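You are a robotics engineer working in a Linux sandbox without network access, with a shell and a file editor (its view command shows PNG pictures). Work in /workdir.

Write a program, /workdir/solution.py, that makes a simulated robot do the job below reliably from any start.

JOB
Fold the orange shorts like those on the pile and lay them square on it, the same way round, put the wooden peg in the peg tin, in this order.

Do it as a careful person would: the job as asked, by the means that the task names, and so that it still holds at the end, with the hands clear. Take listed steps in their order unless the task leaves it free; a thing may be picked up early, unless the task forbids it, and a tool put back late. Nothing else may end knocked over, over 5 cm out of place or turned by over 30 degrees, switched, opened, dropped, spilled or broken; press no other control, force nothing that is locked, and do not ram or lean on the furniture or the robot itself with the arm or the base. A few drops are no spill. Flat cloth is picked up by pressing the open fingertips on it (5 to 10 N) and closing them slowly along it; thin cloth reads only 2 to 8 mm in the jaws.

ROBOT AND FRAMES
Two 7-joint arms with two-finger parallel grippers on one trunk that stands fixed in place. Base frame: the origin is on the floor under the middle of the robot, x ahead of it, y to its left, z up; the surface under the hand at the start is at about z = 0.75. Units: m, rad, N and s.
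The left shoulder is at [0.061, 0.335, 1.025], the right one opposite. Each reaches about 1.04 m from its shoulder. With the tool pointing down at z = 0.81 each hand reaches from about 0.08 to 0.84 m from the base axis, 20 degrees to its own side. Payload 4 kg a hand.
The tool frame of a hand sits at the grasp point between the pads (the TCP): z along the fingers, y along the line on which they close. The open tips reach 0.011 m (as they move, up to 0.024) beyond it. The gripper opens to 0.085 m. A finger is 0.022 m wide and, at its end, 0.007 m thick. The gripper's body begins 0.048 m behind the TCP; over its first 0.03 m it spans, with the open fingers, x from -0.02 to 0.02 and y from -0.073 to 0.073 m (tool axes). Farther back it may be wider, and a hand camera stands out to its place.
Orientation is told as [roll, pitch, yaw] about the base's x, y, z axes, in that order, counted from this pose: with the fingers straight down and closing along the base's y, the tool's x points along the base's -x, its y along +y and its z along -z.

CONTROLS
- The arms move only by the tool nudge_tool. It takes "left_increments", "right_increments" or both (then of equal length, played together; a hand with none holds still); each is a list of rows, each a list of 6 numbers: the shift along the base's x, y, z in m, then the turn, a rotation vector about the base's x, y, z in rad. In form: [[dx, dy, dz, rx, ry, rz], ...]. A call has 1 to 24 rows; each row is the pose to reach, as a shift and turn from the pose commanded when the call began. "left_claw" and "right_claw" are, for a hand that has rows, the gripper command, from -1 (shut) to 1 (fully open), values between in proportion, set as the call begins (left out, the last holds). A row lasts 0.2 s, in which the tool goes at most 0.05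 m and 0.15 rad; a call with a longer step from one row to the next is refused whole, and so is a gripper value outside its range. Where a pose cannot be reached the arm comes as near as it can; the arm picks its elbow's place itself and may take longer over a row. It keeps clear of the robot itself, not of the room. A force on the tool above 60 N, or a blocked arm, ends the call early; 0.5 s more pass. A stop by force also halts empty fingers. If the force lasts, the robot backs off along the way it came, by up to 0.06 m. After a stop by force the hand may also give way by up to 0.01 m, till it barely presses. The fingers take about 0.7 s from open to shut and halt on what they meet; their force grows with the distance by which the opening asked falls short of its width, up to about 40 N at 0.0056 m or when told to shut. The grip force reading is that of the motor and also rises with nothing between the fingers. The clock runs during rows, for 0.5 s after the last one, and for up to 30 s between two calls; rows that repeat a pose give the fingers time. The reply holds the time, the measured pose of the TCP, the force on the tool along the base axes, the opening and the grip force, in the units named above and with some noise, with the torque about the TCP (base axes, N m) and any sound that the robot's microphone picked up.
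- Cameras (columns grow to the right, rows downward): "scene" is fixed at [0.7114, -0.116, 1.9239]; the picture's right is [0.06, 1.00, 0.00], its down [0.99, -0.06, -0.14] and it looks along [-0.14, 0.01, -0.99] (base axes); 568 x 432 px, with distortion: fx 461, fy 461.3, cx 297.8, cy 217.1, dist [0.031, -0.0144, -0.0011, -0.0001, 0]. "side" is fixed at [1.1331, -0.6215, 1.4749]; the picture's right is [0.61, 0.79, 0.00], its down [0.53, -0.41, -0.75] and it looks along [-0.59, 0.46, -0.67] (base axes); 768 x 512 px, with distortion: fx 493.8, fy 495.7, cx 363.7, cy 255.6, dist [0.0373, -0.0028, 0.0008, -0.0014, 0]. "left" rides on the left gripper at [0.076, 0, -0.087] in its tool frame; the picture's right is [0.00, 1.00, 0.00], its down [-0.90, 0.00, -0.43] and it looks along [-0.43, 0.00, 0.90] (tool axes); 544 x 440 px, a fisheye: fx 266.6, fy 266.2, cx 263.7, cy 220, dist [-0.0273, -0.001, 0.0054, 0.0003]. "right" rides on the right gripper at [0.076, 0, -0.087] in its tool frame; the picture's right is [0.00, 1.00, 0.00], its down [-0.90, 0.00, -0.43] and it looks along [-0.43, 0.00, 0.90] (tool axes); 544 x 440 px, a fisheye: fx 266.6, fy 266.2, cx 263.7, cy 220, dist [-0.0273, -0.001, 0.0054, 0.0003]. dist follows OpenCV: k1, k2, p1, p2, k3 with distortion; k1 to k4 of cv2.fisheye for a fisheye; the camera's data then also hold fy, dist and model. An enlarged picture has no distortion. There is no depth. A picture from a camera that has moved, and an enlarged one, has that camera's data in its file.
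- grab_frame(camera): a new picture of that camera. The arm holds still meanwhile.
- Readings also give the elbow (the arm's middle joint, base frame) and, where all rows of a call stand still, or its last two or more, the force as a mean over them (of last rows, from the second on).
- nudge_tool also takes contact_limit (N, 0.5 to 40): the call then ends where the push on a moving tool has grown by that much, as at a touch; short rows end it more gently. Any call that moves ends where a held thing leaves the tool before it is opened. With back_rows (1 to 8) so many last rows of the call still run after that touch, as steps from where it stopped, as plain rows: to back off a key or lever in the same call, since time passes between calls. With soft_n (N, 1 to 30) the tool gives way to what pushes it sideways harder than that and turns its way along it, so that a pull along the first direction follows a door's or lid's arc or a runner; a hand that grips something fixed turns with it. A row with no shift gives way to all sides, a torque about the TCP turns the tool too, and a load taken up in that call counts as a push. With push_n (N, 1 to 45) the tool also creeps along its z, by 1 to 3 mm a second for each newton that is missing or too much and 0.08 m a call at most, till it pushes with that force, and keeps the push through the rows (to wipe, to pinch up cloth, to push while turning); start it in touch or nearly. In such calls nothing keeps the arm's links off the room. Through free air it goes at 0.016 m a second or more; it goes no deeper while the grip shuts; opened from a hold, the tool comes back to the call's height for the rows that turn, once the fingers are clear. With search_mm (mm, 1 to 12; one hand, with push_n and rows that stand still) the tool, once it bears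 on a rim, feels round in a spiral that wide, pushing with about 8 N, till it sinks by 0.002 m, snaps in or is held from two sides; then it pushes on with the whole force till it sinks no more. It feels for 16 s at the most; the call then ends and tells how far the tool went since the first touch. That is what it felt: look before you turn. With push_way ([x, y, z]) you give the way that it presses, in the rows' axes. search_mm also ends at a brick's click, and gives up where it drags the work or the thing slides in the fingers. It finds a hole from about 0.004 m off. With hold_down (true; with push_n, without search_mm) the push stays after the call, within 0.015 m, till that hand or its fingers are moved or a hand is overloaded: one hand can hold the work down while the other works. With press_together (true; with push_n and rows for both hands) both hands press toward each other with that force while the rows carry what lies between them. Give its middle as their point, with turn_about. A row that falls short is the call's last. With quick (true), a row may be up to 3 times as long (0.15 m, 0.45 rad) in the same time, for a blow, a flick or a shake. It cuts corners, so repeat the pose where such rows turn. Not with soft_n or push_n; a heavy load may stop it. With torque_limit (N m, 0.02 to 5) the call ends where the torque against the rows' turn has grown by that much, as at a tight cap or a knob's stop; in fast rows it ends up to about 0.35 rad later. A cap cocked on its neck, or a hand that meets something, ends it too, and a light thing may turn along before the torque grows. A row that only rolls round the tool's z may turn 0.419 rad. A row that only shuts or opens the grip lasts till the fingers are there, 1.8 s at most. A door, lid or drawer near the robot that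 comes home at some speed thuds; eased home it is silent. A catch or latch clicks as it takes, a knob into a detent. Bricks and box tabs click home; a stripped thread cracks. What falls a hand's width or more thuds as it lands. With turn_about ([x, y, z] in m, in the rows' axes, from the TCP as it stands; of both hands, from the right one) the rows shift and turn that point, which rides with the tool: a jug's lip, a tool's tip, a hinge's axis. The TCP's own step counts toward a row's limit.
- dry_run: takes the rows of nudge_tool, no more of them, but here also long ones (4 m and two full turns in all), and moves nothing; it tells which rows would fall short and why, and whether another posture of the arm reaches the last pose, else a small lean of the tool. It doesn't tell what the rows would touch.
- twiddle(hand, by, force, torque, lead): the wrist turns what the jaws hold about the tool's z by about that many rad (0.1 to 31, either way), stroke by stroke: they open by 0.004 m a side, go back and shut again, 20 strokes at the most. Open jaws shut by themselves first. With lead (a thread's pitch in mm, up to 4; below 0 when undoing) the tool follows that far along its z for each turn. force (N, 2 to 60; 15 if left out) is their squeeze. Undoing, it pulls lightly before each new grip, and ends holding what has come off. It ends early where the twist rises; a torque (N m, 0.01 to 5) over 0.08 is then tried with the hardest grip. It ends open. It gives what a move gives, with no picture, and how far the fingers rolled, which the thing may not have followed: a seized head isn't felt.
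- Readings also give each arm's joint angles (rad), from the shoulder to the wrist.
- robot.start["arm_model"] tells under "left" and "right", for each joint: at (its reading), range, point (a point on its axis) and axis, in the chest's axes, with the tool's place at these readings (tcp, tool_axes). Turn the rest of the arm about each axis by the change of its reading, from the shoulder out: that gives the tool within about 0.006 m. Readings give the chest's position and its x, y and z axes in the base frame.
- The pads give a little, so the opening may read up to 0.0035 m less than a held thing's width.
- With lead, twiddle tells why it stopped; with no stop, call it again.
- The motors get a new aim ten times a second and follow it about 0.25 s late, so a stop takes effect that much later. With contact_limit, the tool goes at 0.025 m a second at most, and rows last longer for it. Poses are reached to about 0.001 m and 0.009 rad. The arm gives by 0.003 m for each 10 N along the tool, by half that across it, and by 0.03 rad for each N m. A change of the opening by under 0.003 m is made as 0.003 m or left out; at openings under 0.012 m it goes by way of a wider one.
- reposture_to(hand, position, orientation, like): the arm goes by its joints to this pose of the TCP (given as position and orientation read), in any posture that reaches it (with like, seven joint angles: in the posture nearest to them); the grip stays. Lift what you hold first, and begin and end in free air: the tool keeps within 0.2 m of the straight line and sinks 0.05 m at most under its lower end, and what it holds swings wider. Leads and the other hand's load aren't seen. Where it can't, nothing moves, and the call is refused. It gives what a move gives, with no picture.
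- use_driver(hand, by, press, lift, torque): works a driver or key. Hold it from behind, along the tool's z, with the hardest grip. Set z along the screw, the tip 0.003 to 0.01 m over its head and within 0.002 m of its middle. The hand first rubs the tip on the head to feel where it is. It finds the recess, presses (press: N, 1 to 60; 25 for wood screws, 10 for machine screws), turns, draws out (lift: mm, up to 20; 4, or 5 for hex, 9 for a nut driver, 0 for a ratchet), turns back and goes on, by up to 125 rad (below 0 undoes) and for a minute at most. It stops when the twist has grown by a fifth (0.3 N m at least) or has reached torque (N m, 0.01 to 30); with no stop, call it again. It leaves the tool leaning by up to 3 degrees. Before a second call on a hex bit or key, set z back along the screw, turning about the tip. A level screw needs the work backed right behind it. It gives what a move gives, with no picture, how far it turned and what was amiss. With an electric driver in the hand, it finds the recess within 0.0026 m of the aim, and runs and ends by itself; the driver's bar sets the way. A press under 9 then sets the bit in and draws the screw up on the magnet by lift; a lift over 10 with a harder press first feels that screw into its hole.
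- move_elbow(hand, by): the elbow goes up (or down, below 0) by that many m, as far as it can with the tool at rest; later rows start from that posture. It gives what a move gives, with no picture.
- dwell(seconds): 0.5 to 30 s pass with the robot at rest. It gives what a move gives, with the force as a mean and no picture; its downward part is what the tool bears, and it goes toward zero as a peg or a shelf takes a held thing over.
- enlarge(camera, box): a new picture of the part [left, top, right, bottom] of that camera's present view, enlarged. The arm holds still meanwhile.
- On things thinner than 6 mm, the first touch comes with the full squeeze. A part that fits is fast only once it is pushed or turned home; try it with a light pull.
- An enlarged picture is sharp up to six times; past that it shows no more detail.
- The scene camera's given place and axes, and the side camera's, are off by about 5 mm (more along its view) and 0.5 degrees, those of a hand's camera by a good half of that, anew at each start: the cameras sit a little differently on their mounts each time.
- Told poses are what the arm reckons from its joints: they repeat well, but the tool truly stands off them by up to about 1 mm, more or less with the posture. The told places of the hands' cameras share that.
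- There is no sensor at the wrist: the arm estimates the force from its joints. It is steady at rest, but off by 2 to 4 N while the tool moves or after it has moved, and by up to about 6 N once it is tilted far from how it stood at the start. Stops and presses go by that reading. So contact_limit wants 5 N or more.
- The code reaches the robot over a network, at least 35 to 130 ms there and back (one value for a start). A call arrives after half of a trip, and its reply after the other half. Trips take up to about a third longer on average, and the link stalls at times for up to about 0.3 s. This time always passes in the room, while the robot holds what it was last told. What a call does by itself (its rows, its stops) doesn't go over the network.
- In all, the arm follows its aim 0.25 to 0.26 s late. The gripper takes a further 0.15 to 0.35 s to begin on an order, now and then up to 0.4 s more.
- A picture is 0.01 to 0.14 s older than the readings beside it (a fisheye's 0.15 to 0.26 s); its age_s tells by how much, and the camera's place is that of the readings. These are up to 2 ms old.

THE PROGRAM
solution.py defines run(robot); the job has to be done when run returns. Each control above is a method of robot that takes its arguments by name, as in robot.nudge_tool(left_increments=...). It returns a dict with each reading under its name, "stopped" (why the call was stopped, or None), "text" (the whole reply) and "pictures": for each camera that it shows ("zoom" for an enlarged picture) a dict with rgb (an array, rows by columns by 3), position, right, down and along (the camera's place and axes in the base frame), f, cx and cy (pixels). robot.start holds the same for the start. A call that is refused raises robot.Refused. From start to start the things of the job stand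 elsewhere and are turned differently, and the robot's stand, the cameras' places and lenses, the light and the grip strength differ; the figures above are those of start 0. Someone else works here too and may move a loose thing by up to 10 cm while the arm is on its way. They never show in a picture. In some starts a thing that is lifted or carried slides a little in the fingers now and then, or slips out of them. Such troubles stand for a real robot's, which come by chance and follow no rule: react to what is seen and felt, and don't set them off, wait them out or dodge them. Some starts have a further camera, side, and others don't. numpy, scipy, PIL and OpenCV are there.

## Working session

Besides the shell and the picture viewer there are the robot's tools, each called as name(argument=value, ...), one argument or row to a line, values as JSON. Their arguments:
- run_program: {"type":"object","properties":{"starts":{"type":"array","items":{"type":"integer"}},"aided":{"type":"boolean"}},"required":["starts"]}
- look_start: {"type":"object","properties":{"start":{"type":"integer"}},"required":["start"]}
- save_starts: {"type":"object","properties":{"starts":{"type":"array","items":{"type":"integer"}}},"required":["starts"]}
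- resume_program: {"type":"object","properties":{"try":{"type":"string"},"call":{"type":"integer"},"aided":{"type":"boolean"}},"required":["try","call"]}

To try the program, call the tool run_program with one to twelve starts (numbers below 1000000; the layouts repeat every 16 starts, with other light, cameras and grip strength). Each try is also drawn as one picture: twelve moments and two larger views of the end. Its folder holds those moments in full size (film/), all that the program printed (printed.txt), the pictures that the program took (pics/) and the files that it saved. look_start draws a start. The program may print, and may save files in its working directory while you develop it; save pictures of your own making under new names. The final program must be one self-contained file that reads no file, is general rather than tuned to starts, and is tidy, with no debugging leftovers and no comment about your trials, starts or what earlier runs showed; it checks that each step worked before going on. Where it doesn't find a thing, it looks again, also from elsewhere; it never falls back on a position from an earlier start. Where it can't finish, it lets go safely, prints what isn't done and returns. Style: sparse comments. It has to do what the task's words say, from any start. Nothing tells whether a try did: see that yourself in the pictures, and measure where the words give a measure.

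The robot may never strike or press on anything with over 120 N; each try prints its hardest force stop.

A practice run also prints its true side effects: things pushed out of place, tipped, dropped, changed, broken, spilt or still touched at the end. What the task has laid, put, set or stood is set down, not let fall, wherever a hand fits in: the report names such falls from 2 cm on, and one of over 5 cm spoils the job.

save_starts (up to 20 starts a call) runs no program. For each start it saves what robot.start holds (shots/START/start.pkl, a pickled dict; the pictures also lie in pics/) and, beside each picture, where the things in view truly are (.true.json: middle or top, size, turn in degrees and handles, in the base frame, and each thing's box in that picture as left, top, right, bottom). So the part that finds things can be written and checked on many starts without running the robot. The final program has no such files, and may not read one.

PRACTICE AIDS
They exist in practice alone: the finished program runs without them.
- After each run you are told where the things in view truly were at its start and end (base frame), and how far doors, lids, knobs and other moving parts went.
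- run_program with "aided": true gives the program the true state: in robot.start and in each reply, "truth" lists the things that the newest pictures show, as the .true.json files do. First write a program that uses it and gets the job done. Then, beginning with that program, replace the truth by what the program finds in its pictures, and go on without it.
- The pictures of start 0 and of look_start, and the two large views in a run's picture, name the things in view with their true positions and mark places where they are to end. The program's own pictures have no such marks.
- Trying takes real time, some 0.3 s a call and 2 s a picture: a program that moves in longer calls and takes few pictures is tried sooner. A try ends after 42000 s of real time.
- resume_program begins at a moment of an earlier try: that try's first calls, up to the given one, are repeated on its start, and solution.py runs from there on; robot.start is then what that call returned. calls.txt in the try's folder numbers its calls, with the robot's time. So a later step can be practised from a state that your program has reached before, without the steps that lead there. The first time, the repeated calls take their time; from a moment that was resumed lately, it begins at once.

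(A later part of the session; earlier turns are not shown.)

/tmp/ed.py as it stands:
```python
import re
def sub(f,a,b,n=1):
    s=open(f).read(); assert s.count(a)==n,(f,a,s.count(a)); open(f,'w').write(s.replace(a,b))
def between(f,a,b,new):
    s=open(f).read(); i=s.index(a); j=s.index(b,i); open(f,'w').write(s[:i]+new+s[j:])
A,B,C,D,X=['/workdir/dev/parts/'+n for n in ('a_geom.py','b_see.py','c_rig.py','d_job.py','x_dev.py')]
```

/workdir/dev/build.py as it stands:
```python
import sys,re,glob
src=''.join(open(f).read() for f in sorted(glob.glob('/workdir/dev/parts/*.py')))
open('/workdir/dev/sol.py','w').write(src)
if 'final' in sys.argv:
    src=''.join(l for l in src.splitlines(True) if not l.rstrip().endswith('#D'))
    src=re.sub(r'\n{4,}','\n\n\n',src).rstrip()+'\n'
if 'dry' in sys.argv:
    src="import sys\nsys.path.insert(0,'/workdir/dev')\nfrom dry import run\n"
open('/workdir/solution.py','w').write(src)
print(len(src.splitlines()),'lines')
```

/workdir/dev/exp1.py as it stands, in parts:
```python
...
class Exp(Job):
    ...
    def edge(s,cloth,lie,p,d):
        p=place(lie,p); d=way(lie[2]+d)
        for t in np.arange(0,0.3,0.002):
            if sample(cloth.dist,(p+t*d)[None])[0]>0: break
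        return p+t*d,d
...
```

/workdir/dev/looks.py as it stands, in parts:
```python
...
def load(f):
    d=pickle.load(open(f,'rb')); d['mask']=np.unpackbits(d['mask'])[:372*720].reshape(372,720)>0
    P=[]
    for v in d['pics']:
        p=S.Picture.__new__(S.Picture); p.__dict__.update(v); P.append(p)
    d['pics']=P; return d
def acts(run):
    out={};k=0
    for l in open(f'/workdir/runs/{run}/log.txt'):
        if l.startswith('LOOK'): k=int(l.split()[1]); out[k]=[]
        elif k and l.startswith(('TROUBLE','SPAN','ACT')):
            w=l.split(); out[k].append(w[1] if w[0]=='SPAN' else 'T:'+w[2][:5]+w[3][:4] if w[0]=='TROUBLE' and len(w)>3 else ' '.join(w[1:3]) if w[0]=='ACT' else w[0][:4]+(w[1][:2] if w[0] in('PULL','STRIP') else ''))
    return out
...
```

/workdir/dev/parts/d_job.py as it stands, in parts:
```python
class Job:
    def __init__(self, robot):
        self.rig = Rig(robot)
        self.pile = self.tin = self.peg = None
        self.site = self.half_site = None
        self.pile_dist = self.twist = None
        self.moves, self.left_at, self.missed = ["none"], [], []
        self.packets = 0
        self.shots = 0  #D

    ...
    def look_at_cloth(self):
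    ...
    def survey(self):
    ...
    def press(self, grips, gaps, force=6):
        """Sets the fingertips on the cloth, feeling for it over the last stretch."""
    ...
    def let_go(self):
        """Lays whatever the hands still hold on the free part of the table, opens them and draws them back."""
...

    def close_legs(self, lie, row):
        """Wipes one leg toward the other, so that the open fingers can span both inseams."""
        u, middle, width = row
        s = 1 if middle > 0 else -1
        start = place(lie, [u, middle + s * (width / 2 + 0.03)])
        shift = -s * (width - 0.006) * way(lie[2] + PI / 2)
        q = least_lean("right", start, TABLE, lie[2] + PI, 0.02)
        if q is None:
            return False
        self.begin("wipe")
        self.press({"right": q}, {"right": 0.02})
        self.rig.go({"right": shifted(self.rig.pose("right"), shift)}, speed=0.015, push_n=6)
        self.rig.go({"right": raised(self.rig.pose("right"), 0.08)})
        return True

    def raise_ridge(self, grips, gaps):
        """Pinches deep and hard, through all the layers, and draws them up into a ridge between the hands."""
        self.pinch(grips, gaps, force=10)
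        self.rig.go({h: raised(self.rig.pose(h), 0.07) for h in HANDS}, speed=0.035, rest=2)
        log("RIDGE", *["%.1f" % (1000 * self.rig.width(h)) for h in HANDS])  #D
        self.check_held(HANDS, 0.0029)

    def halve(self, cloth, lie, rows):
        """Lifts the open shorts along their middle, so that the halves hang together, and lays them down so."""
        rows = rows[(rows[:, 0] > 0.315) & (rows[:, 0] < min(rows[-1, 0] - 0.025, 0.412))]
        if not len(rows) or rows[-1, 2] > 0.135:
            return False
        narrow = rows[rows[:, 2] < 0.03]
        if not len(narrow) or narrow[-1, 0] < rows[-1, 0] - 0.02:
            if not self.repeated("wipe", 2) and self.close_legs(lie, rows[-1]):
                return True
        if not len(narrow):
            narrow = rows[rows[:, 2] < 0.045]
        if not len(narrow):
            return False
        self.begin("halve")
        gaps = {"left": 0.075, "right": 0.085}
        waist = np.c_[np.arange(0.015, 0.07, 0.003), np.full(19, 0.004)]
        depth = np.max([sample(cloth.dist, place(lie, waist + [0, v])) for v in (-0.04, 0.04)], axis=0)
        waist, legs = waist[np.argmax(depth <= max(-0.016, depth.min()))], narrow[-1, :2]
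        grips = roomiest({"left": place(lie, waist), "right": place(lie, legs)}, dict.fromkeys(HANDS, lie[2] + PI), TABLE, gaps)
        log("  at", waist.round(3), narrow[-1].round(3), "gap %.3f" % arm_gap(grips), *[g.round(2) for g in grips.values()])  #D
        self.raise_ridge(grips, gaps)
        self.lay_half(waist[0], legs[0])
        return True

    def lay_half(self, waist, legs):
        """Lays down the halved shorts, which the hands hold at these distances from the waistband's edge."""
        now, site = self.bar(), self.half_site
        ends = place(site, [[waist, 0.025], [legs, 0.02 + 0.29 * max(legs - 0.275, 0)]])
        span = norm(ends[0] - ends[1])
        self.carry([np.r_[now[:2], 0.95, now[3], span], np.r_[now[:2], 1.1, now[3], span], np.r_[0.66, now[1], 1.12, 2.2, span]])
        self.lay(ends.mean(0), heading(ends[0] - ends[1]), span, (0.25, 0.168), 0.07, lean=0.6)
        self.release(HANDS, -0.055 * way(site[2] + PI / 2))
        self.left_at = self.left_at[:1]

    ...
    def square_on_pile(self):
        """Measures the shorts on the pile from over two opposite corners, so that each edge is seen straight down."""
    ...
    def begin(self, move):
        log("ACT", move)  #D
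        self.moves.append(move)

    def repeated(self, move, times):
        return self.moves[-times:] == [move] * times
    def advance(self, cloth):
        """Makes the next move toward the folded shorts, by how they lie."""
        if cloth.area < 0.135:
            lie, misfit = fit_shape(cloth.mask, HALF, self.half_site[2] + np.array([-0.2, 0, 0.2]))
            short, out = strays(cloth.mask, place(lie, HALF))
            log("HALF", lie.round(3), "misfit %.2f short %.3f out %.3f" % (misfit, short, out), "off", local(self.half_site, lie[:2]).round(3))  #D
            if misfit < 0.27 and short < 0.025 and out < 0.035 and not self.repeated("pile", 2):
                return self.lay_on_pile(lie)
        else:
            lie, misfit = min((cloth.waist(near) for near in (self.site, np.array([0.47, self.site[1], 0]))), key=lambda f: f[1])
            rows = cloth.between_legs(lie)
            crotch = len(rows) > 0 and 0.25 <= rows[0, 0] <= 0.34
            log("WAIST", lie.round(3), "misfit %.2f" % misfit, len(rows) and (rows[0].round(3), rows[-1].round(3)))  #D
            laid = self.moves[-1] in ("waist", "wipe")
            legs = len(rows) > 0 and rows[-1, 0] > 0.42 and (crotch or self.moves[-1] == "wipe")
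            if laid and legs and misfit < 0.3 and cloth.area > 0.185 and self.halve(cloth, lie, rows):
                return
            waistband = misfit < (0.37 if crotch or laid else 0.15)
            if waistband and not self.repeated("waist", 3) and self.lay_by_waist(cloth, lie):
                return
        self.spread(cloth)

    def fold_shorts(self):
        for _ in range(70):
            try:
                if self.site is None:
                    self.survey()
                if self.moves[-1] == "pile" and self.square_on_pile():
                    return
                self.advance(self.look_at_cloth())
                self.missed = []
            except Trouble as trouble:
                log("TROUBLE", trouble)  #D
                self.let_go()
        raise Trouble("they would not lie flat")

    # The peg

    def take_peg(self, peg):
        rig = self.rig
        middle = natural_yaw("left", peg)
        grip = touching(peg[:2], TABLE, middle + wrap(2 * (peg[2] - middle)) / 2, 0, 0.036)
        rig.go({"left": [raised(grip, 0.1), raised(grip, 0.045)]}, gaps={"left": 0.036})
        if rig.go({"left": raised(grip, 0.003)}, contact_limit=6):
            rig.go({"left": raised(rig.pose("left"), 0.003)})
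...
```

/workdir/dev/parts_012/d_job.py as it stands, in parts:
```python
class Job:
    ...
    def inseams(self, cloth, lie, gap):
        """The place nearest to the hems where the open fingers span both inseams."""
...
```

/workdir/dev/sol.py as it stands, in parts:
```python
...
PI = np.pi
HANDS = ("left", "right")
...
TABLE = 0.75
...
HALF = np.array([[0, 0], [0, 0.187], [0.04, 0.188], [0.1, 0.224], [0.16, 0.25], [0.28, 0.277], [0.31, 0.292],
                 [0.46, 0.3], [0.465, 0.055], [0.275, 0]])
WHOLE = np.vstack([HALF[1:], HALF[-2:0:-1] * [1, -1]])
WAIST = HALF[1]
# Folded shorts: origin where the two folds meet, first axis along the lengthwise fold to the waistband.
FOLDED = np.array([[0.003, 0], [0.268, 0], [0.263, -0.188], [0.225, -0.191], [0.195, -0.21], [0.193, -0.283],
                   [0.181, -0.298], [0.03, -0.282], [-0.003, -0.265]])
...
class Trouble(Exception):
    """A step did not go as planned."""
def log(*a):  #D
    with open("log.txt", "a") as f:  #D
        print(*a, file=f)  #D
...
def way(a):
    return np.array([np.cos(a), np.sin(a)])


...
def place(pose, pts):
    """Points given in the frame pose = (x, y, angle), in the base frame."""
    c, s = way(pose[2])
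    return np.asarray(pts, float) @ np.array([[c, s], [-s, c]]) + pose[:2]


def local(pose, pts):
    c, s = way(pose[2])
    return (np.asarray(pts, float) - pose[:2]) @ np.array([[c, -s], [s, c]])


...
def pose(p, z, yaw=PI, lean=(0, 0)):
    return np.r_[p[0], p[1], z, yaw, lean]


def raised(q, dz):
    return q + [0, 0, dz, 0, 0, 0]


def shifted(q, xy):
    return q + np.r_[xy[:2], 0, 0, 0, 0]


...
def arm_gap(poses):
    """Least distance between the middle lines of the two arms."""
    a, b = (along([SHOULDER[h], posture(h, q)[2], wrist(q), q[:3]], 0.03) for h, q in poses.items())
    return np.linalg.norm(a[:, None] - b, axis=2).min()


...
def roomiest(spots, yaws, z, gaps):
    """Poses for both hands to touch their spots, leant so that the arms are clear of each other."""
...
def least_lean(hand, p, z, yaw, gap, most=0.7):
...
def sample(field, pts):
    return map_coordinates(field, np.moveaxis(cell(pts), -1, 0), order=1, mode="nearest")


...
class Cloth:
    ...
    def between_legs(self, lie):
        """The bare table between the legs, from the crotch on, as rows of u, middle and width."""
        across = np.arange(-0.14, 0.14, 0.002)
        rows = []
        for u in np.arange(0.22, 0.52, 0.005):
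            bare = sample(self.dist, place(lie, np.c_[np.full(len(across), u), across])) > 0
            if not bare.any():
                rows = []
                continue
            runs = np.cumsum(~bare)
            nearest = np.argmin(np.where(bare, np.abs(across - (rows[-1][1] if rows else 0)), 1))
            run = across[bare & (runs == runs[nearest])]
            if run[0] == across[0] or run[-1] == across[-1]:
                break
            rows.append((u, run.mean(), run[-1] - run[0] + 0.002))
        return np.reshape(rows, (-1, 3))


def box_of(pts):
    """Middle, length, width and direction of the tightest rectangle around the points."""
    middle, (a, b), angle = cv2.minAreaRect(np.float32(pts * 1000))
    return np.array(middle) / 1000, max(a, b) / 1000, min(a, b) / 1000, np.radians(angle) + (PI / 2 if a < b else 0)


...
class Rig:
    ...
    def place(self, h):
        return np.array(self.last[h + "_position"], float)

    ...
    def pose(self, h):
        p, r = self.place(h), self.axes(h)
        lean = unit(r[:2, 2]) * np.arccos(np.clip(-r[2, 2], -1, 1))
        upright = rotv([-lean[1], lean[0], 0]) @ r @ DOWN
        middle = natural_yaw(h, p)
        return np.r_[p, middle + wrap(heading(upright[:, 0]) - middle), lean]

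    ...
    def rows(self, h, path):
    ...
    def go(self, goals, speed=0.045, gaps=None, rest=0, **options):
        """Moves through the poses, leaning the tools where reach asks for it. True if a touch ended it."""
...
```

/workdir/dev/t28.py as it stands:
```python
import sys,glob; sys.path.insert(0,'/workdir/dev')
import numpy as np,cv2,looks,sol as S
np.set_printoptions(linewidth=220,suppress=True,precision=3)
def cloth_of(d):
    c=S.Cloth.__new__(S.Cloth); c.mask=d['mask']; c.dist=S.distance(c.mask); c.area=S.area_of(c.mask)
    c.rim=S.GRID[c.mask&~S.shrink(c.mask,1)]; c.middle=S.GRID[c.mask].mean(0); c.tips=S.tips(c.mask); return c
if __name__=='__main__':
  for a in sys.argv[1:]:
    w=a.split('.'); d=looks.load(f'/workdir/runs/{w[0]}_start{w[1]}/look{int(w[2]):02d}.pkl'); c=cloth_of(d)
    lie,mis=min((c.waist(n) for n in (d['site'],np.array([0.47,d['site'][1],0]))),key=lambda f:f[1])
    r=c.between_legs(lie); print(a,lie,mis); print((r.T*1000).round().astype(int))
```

View /tmp/s.png

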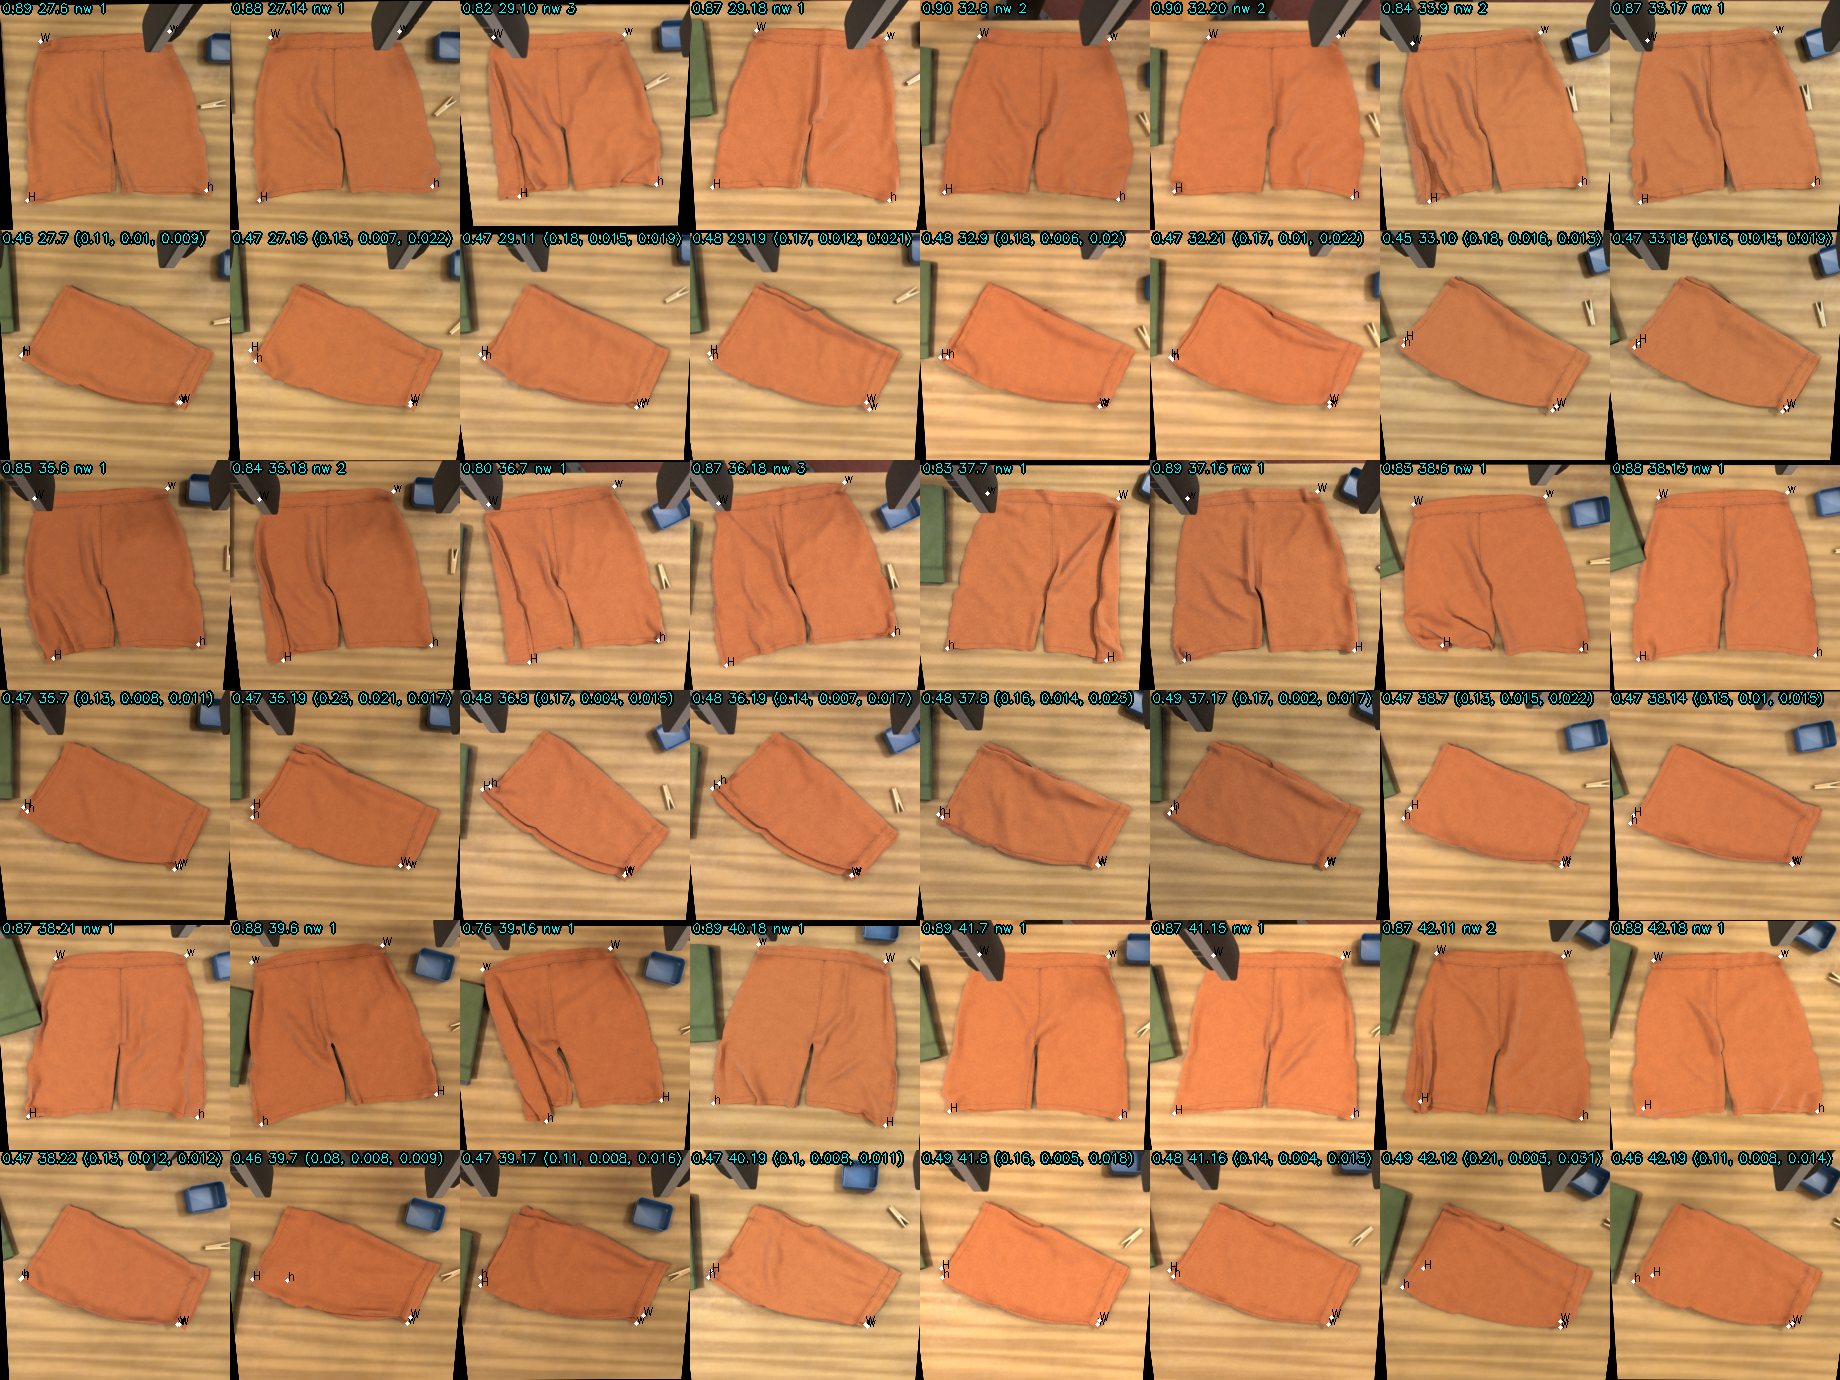

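```bash
cd /workdir; cp -r dev/parts dev/parts_024; cat > /tmp/e1.py <<'E'
import sys; sys.path.insert(0,'/tmp')
from ed import *
sub(A,'''WAIST = HALF[1]
''','''WAIST = HALF[1]
LEG_GRIP = 0.395
''')
sub(B,'''        return np.reshape(rows, (-1, 3))
''','''        return np.reshape(rows, (-1, 3))

    def slit(self, lie, near):
        """Middle and width of the gap between the legs where they are to be gripped, looked for around near."""
        across = near + np.arange(-0.08, 0.08, 0.002)
        bare = across[sample(self.dist, place(lie, np.c_[np.full(len(across), LEG_GRIP), across])) > 0]
        return bare.mean() if len(bare) else near, 0.002 * len(bare)
''')
sub(D,'self.moves, self.left_at, self.missed = ["none"], [], []','self.moves, self.left_at, self.missed, self.slits = ["none"], [], [], []')
between(D,'    def close_legs(','    def raise_ridge(','''    def close_legs(self, lie, middle, width):
        """Wipes one leg toward the other, so that the open fingers can span both inseams."""
        for s in (1, -1) if middle > 0 else (-1, 1):
            q = least_lean("right", place(lie, [LEG_GRIP, middle + s * (width / 2 + 0.03)]), TABLE, lie[2] + PI, 0.02)
            if q is not None:
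                log("ACT wipe", s, round(middle, 3), round(width, 3))  #D
                self.slits.append(place(lie, [LEG_GRIP, middle - s * (width / 2 - 0.003)]))
                self.press({"right": q}, {"right": 0.02})
                shift = -s * (width - 0.006) * way(lie[2] + PI / 2)
                self.rig.go({"right": shifted(self.rig.pose("right"), shift)}, speed=0.015, push_n=6)
                self.rig.go({"right": raised(self.rig.pose("right"), 0.08)})
                return True
        return False

''')
between(D,'    def halve(','    def lay_half(','''    def halve(self, cloth, lie, near):
        """Lifts the open shorts along their middle, so that the halves hang together, and lays them down so."""
        middle, width = cloth.slit(lie, near)
        log("SLIT %.3f -> %.3f width %.3f" % (near, middle, width))  #D
        if 0.03 < width < 0.135 and len(self.slits) < 2 and self.close_legs(lie, middle, width):
            return True
        if width > 0.045:
            return False
        self.begin("halve")
        gaps = {"left": 0.075, "right": 0.085}
        waist = np.c_[np.arange(0.015, 0.07, 0.003), np.full(19, 0.004)]
        depth = np.max([sample(cloth.dist, place(lie, waist + [0, v])) for v in (-0.04, 0.04)], axis=0)
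        waist = waist[np.argmax(depth <= max(-0.016, depth.min()))]
        spots = {"left": place(lie, waist), "right": place(lie, [LEG_GRIP, middle])}
        grips = roomiest(spots, dict.fromkeys(HANDS, lie[2] + PI), TABLE, gaps)
        log("  at", waist.round(3), round(middle, 3), "gap %.3f" % arm_gap(grips), *[g.round(2) for g in grips.values()])  #D
        self.raise_ridge(grips, gaps)
        self.lay_half(waist[0])
        return True

''')
sub(D,'''    def lay_half(self, waist, legs):
        """Lays down the halved shorts, which the hands hold at these distances from the waistband's edge."""''','''    def lay_half(self, waist):
        """Lays down the halved shorts, which the left hand holds that far from the waistband's edge."""''')
sub(D,'[legs, 0.02 + 0.29 * max(legs - 0.275, 0)]','[LEG_GRIP, 0.055]')
sub(D,'''        self.moves.append(move)
''','''        self.moves.append(move)
        self.slits = []
''')
between(D,'            laid = self.moves[-1] in ("waist", "wipe")','            waistband = ','''            laid = self.moves[-1] == "waist"
            if laid and misfit < 0.3 and cloth.area > 0.185 and (self.slits or crotch and rows[-1, 0] > 0.42):
                near = local(lie, self.slits[-1])[1] if self.slits else np.interp(LEG_GRIP, rows[:, 0], rows[:, 1])
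                if self.halve(cloth, lie, near):
                    return
''')
between(D,'    def fold_shorts(','    # The peg','''    def fold_shorts(self):
        for turn in range(90):
            try:
                if self.site is None:
                    self.survey()
                if self.moves[-1] == "pile":
                    if self.square_on_pile():
                        return
                    if turn > 70:
                        break
                    if self.shots > 22:  #D
                        break  #D
                if self.shots > 32:  #D
                    break  #D
                self.advance(self.look_at_cloth())
                self.missed = []
            except Trouble as trouble:
                log("TROUBLE", trouble)  #D
                self.let_go()
        raise Trouble("they would not lie flat and square")

''')
E
python3 /tmp/e1.py; python3 dev/build.py; cat > dev/t31.py <<'E'
import sys,glob; sys.path.insert(0,'/workdir/dev')
import numpy as np,looks,sol as S
from t28 import cloth_of
def lie_of(d,c): return min((c.waist(n) for n in (d['site'],np.array([0.47,d['site'][1],0]))),key=lambda f:f[1])
for r in sorted(glob.glob('/workdir/runs/024_*')):
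    A=looks.acts(r.split('/')[-1])
    for k in sorted(A):
        if k-1 in A and A[k-1] and A[k-1][0]=='waist':
            d=looks.load(f'{r}/look{k:02d}.pkl'); c=cloth_of(d); lie,mis=lie_of(d,c); rows=c.between_legs(lie)
            crotch=len(rows)>0 and 0.25<=rows[0,0]<=0.34
            ok=mis<0.3 and c.area>0.185 and crotch and rows[-1,0]>0.42
            txt=f"{r[-4:]}.{k} {A[k][:1]} mis {mis:.2f} area {c.area:.3f} ok {ok}"
            if not ok: txt+=f" rows {rows[[0,-1],0] if len(rows) else None}"
            if ok:
                m,w=c.slit(lie,np.interp(0.395,rows[:,0],rows[:,1])); txt+=f" slit {m:.3f} {w:.3f}"
                if A[k][:1]==['wipe']:
                    s=1 if m>0 else -1
                    d2=looks.load(f'{r}/look{k+1:02d}.pkl'); c2=cloth_of(d2); lie2,mis2=lie_of(d2,c2)
                    for s_ in (s,-s):
                        near=S.local(lie2,S.place(lie,[0.395,m-s_*(w/2-0.003)]))[1]
                        if abs(near)<0.04: break
                    m2,w2=c2.slit(lie2,near); txt+=f" -> near {near:.3f} found {m2:.3f} w {w2:.3f} mis {mis2:.2f} area {c2.area:.3f} {A[k+1][:1]}"
            print(txt)
E
python3 dev/t31.py
```

```text
1280 lines
5000.6 ['waist'] mis 0.11 area 0.225 ok True slit 0.002 0.082
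5000.7 ['waist'] mis 0.13 area 0.222 ok True slit 0.000 0.082
5000.8 ['wipe'] mis 0.15 area 0.222 ok True slit -0.008 0.090 -> near 0.009 found 0.009 w 0.000 mis 0.07 area 0.218 ['waist']
5000.10 ['wipe'] mis 0.14 area 0.220 ok True slit -0.004 0.084 -> near 0.011 found 0.011 w 0.000 mis 0.07 area 0.216 ['waist']
5000.12 ['wipe'] mis 0.13 area 0.221 ok True slit 0.000 0.078 -> near 0.011 found 0.011 w 0.000 mis 0.08 area 0.217 ['waist']
5000.14 ['waist'] mis 0.16 area 0.220 ok True slit 0.005 0.082
5000.15 ['wipe'] mis 0.19 area 0.214 ok True slit -0.004 0.082 -> near 0.010 found 0.010 w 0.000 mis 0.08 area 0.211 ['waist']
5000.17 ['waist'] mis 0.18 area 0.217 ok True slit 0.009 0.082
5000.18 ['waist'] mis 0.13 area 0.198 ok True slit 0.011 0.082
5000.19 ['ends'] mis 0.12 area 0.190 ok True slit 0.027 0.078
5000.26 ['waist'] mis 0.09 area 0.209 ok True slit 0.004 0.092
5000.27 ['waist'] mis 0.08 area 0.202 ok True slit 0.017 0.058
5000.28 ['wipe'] mis 0.10 area 0.208 ok True slit 0.014 0.068 -> near -0.004 found -0.002 w 0.014 mis 0.11 area 0.206 ['halve']
5001.6 ['wipe'] mis 0.13 area 0.222 ok True slit -0.009 0.098 -> near 0.011 found 0.011 w 0.000 mis 0.08 area 0.216 ['waist']
5001.8 ['wipe'] mis 0.12 area 0.223 ok True slit 0.006 0.088 -> near -0.019 found -0.018 w 0.008 mis 0.07 area 0.220 ['halve']
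5011.11 ['wipe'] mis 0.13 area 0.219 ok True slit -0.002 0.094 -> near 0.018 found 0.018 w 0.000 mis 0.04 area 0.216 ['waist']
5011.13 ['wipe'] mis 0.12 area 0.221 ok True slit 0.002 0.082 -> near -0.013 found -0.013 w 0.000 mis 0.04 area 0.217 ['waist']
5011.15 ['wipe'] mis 0.14 area 0.217 ok True slit -0.008 0.078 -> near 0.014 found 0.013 w 0.008 mis 0.06 area 0.215 ['halve']
5011.23 ['wipe'] mis 0.15 area 0.217 ok True slit -0.004 0.088 -> near 0.010 found 0.010 w 0.000 mis 0.08 area 0.213 ['waist']
5011.25 ['wipe'] mis 0.13 area 0.216 ok True slit 0.002 0.080 -> near -0.021 found -0.021 w 0.000 mis 0.05 area 0.215 ['waist']
5011.27 ['wipe'] mis 0.09 area 0.199 ok True slit -0.026 0.074 -> near 0.003 found 0.001 w 0.006 mis 0.12 area 0.196 ['halve']
5011.34 ['wipe'] mis 0.18 area 0.217 ok True slit -0.006 0.100 -> near 0.018 found 0.018 w 0.000 mis 0.06 area 0.213 ['waist']
5011.36 ['wipe'] mis 0.20 area 0.218 ok True slit 0.007 0.086 -> near -0.016 found -0.016 w 0.000 mis 0.08 area 0.215 ['waist']
5011.38 ['wipe'] mis 0.19 area 0.212 ok True slit -0.012 0.070 -> near 0.002 found 0.002 w 0.000 mis 0.10 area 0.211 ['waist']
5011.40 ['wipe'] mis 0.23 area 0.213 ok True slit -0.006 0.078 -> near 0.011 found 0.011 w 0.000 mis 0.12 area 0.209 ['waist']
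5011.42 ['wipe'] mis 0.23 area 0.211 ok True slit -0.026 0.070 -> near 0.001 found 0.001 w 0.000 mis 0.14 area 0.208 ['waist']
5011.44 ['wipe'] mis 0.25 area 0.209 ok True slit -0.043 0.086 -> near -0.012 found -0.013 w 0.008 mis 0.17 area 0.205 ['waist']
5011.46 ['waist'] mis 0.29 area 0.201 ok False rows [0.235 0.405]
5011.47 ['waist'] mis 0.31 area 0.194 ok False rows [0.245 0.41 ]
5011.48 ['ends'] mis 0.32 area 0.186 ok False rows [0.24  0.405]
5011.55 ['wipe'] mis 0.20 area 0.219 ok True slit 0.006 0.094 -> near -0.019 found -0.019 w 0.000 mis 0.07 area 0.214 ['waist']
5011.57 ['wipe'] mis 0.21 area 0.220 ok True slit -0.006 0.082 -> near 0.014 found 0.014 w 0.000 mis 0.08 area 0.216 ['waist']
5011.59 ['wipe'] mis 0.20 area 0.219 ok True slit 0.008 0.078 -> near -0.014 found -0.014 w 0.000 mis 0.08 area 0.217 ['waist']
5011.61 ['wipe'] mis 0.22 area 0.220 ok True slit -0.006 0.074 -> near 0.012 found 0.012 w 0.000 mis 0.11 area 0.215 ['waist']
5011.63 ['wipe'] mis 0.22 area 0.221 ok True slit 0.010 0.080 -> near -0.015 found -0.012 w 0.008 mis 0.11 area 0.219 ['halve']
5011.70 ['wipe'] mis 0.20 area 0.218 ok True slit 0.009 0.102 -> near -0.020 found -0.019 w 0.008 mis 0.09 area 0.214 ['halve']
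5013.5 ['wipe'] mis 0.13 area 0.219 ok True slit -0.009 0.074 -> near 0.007 found 0.009 w 0.002 mis 0.05 area 0.215 ['halve']
5014.7 ['wipe'] mis 0.05 area 0.218 ok True slit -0.012 0.082 -> near 0.010 found 0.010 w 0.000 mis 0.08 area 0.217 ['waist']
5014.9 ['wipe'] mis 0.08 area 0.217 ok True slit -0.008 0.082 -> near 0.008 found 0.008 w 0.000 mis 0.08 area 0.214 ['waist']
5014.11 ['wipe'] mis 0.08 area 0.214 ok True slit -0.008 0.078 -> near 0.011 found 0.011 w 0.000 mis 0.09 area 0.213 ['halve']
5014.19 ['wipe'] mis 0.07 area 0.216 ok True slit -0.018 0.096 -> near 0.011 found 0.011 w 0.000 mis 0.07 area 0.215 ['halve']
5014.27 ['wipe'] mis 0.10 area 0.219 ok True slit -0.016 0.088 -> near 0.009 found 0.009 w 0.000 mis 0.09 area 0.218 ['halve']
5014.41 ['wipe'] mis 0.16 area 0.200 ok True slit -0.020 0.082 -> near 0.011 found 0.011 w 0.000 mis 0.23 area 0.197 ['waist']
5014.43 ['wipe'] mis 0.17 area 0.195 ok True slit -0.024 0.084 -> near 0.009 found 0.006 w 0.008 mis 0.23 area 0.191 ['halve']
5020.13 ['wipe'] mis 0.15 area 0.218 ok True slit -0.006 0.098 -> near 0.016 found 0.016 w 0.000 mis 0.04 area 0.215 ['waist']
5020.15 ['wipe'] mis 0.15 area 0.219 ok True slit 0.003 0.082 -> near -0.011 found -0.012 w 0.008 mis 0.06 area 0.216 ['halve']
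5020.22 ['wipe'] mis 0.11 area 0.206 ok True slit 0.002 0.100 -> near -0.022 found -0.019 w 0.012 mis 0.12 area 0.210 ['halve']
5020.30 ['wipe'] mis 0.12 area 0.220 ok True slit -0.004 0.086 -> near 0.009 found 0.009 w 0.000 mis 0.09 area 0.214 ['waist']
5020.32 ['wipe'] mis 0.13 area 0.217 ok True slit 0.000 0.086 -> near 0.018 found 0.017 w 0.004 mis 0.08 area 0.214 ['halve']
5022.5 ['wipe'] mis 0.13 area 0.224 ok True slit -0.004 0.090 -> near 0.014 found 0.014 w 0.000 mis 0.07 area 0.218 ['halve']
5022.12 ['wipe'] mis 0.10 area 0.224 ok True slit -0.005 0.086 -> near 0.010 found 0.013 w 0.004 mis 0.08 area 0.221 ['halve']
5022.19 ['wipe'] mis 0.08 area 0.209 ok True slit 0.007 0.094 -> near -0.024 found -0.021 w 0.008 mis 0.14 area 0.209 ['halve']
5022.27 ['wipe'] mis 0.18 area 0.220 ok True slit -0.010 0.080 -> near 0.007 found 0.006 w 0.008 mis 0.11 area 0.215 ['halve']
5024.5 ['wipe'] mis 0.11 area 0.220 ok True slit -0.005 0.074 -> near 0.014 found 0.014 w 0.006 mis 0.04 area 0.218 ['halve']
5024.13 ['wipe'] mis 0.09 area 0.219 ok True slit -0.002 0.092 -> near 0.018 found 0.016 w 0.010 mis 0.10 area 0.214 ['halve']
5025.5 ['wipe'] mis 0.11 area 0.226 ok True slit -0.010 0.090 -> near 0.013 found 0.013 w 0.006 mis 0.05 area 0.222 ['halve']
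5028.9 ['wipe'] mis 0.12 area 0.224 ok True slit -0.020 0.090 -> near 0.003 found 0.003 w 0.000 mis 0.04 area 0.222 ['waist']
5028.11 ['wipe'] mis 0.09 area 0.208 ok True slit -0.021 0.090 -> near -0.003 found -0.003 w 0.000 mis 0.14 area 0.201 ['halve']
5031.6 ['wipe'] mis 0.12 area 0.209 ok True slit -0.018 0.076 -> near 0.007 found 0.008 w 0.004 mis 0.15 area 0.215 ['halve']
5031.19 ['wipe'] mis 0.12 area 0.210 ok True slit -0.016 0.082 -> near 0.008 found 0.008 w 0.000 mis 0.18 area 0.216 ['halve']
5031.24 ['wipe'] mis 0.09 area 0.208 ok True slit -0.014 0.082 -> near 0.008 found 0.008 w 0.000 mis 0.17 area 0.213 ['halve']
5031.32 ['wipe'] mis 0.11 area 0.205 ok True slit -0.025 0.090 -> near 0.004 found 0.006 w 0.006 mis 0.15 area 0.211 ['halve']
5034.5 ['wipe'] mis 0.14 area 0.197 ok True slit 0.013 0.102 -> near -0.023 found -0.023 w 0.000 mis 0.19 area 0.192 ['waist']
5034.7 ['wipe'] mis 0.14 area 0.193 ok True slit 0.002 0.090 -> near -0.025 found -0.024 w 0.004 mis 0.20 area 0.189 ['halve']
5034.12 ['wipe'] mis 0.12 area 0.223 ok True slit -0.001 0.074 -> near 0.014 found 0.012 w 0.006 mis 0.14 area 0.219 ['halve']
5034.28 ['wipe'] mis 0.15 area 0.223 ok True slit 0.006 0.094 -> near -0.013 found -0.012 w 0.008 mis 0.09 area 0.217 ['halve']
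```

```bash
cd /workdir; timeout 550 python3 dev/fake2.py 0 7 2>&1 | tail -20
```

```text
0 clock 200 cpu 10 SITE [ 0.325 -0.     0.   ] cost 0.00015 | SITE2 [ 0.615  0.26  -2.094] cost 0.00000 | strip | strip | ends | ends | waist | wipe | halve | pile
7 clock 204 cpu 10 SITE [0.37  0.06  0.087] cost 0.00468 | SITE2 [ 0.63   0.44  -2.269] cost 0.00016 | strip | strip | ends | ends | waist | wipe | halve | pile
```

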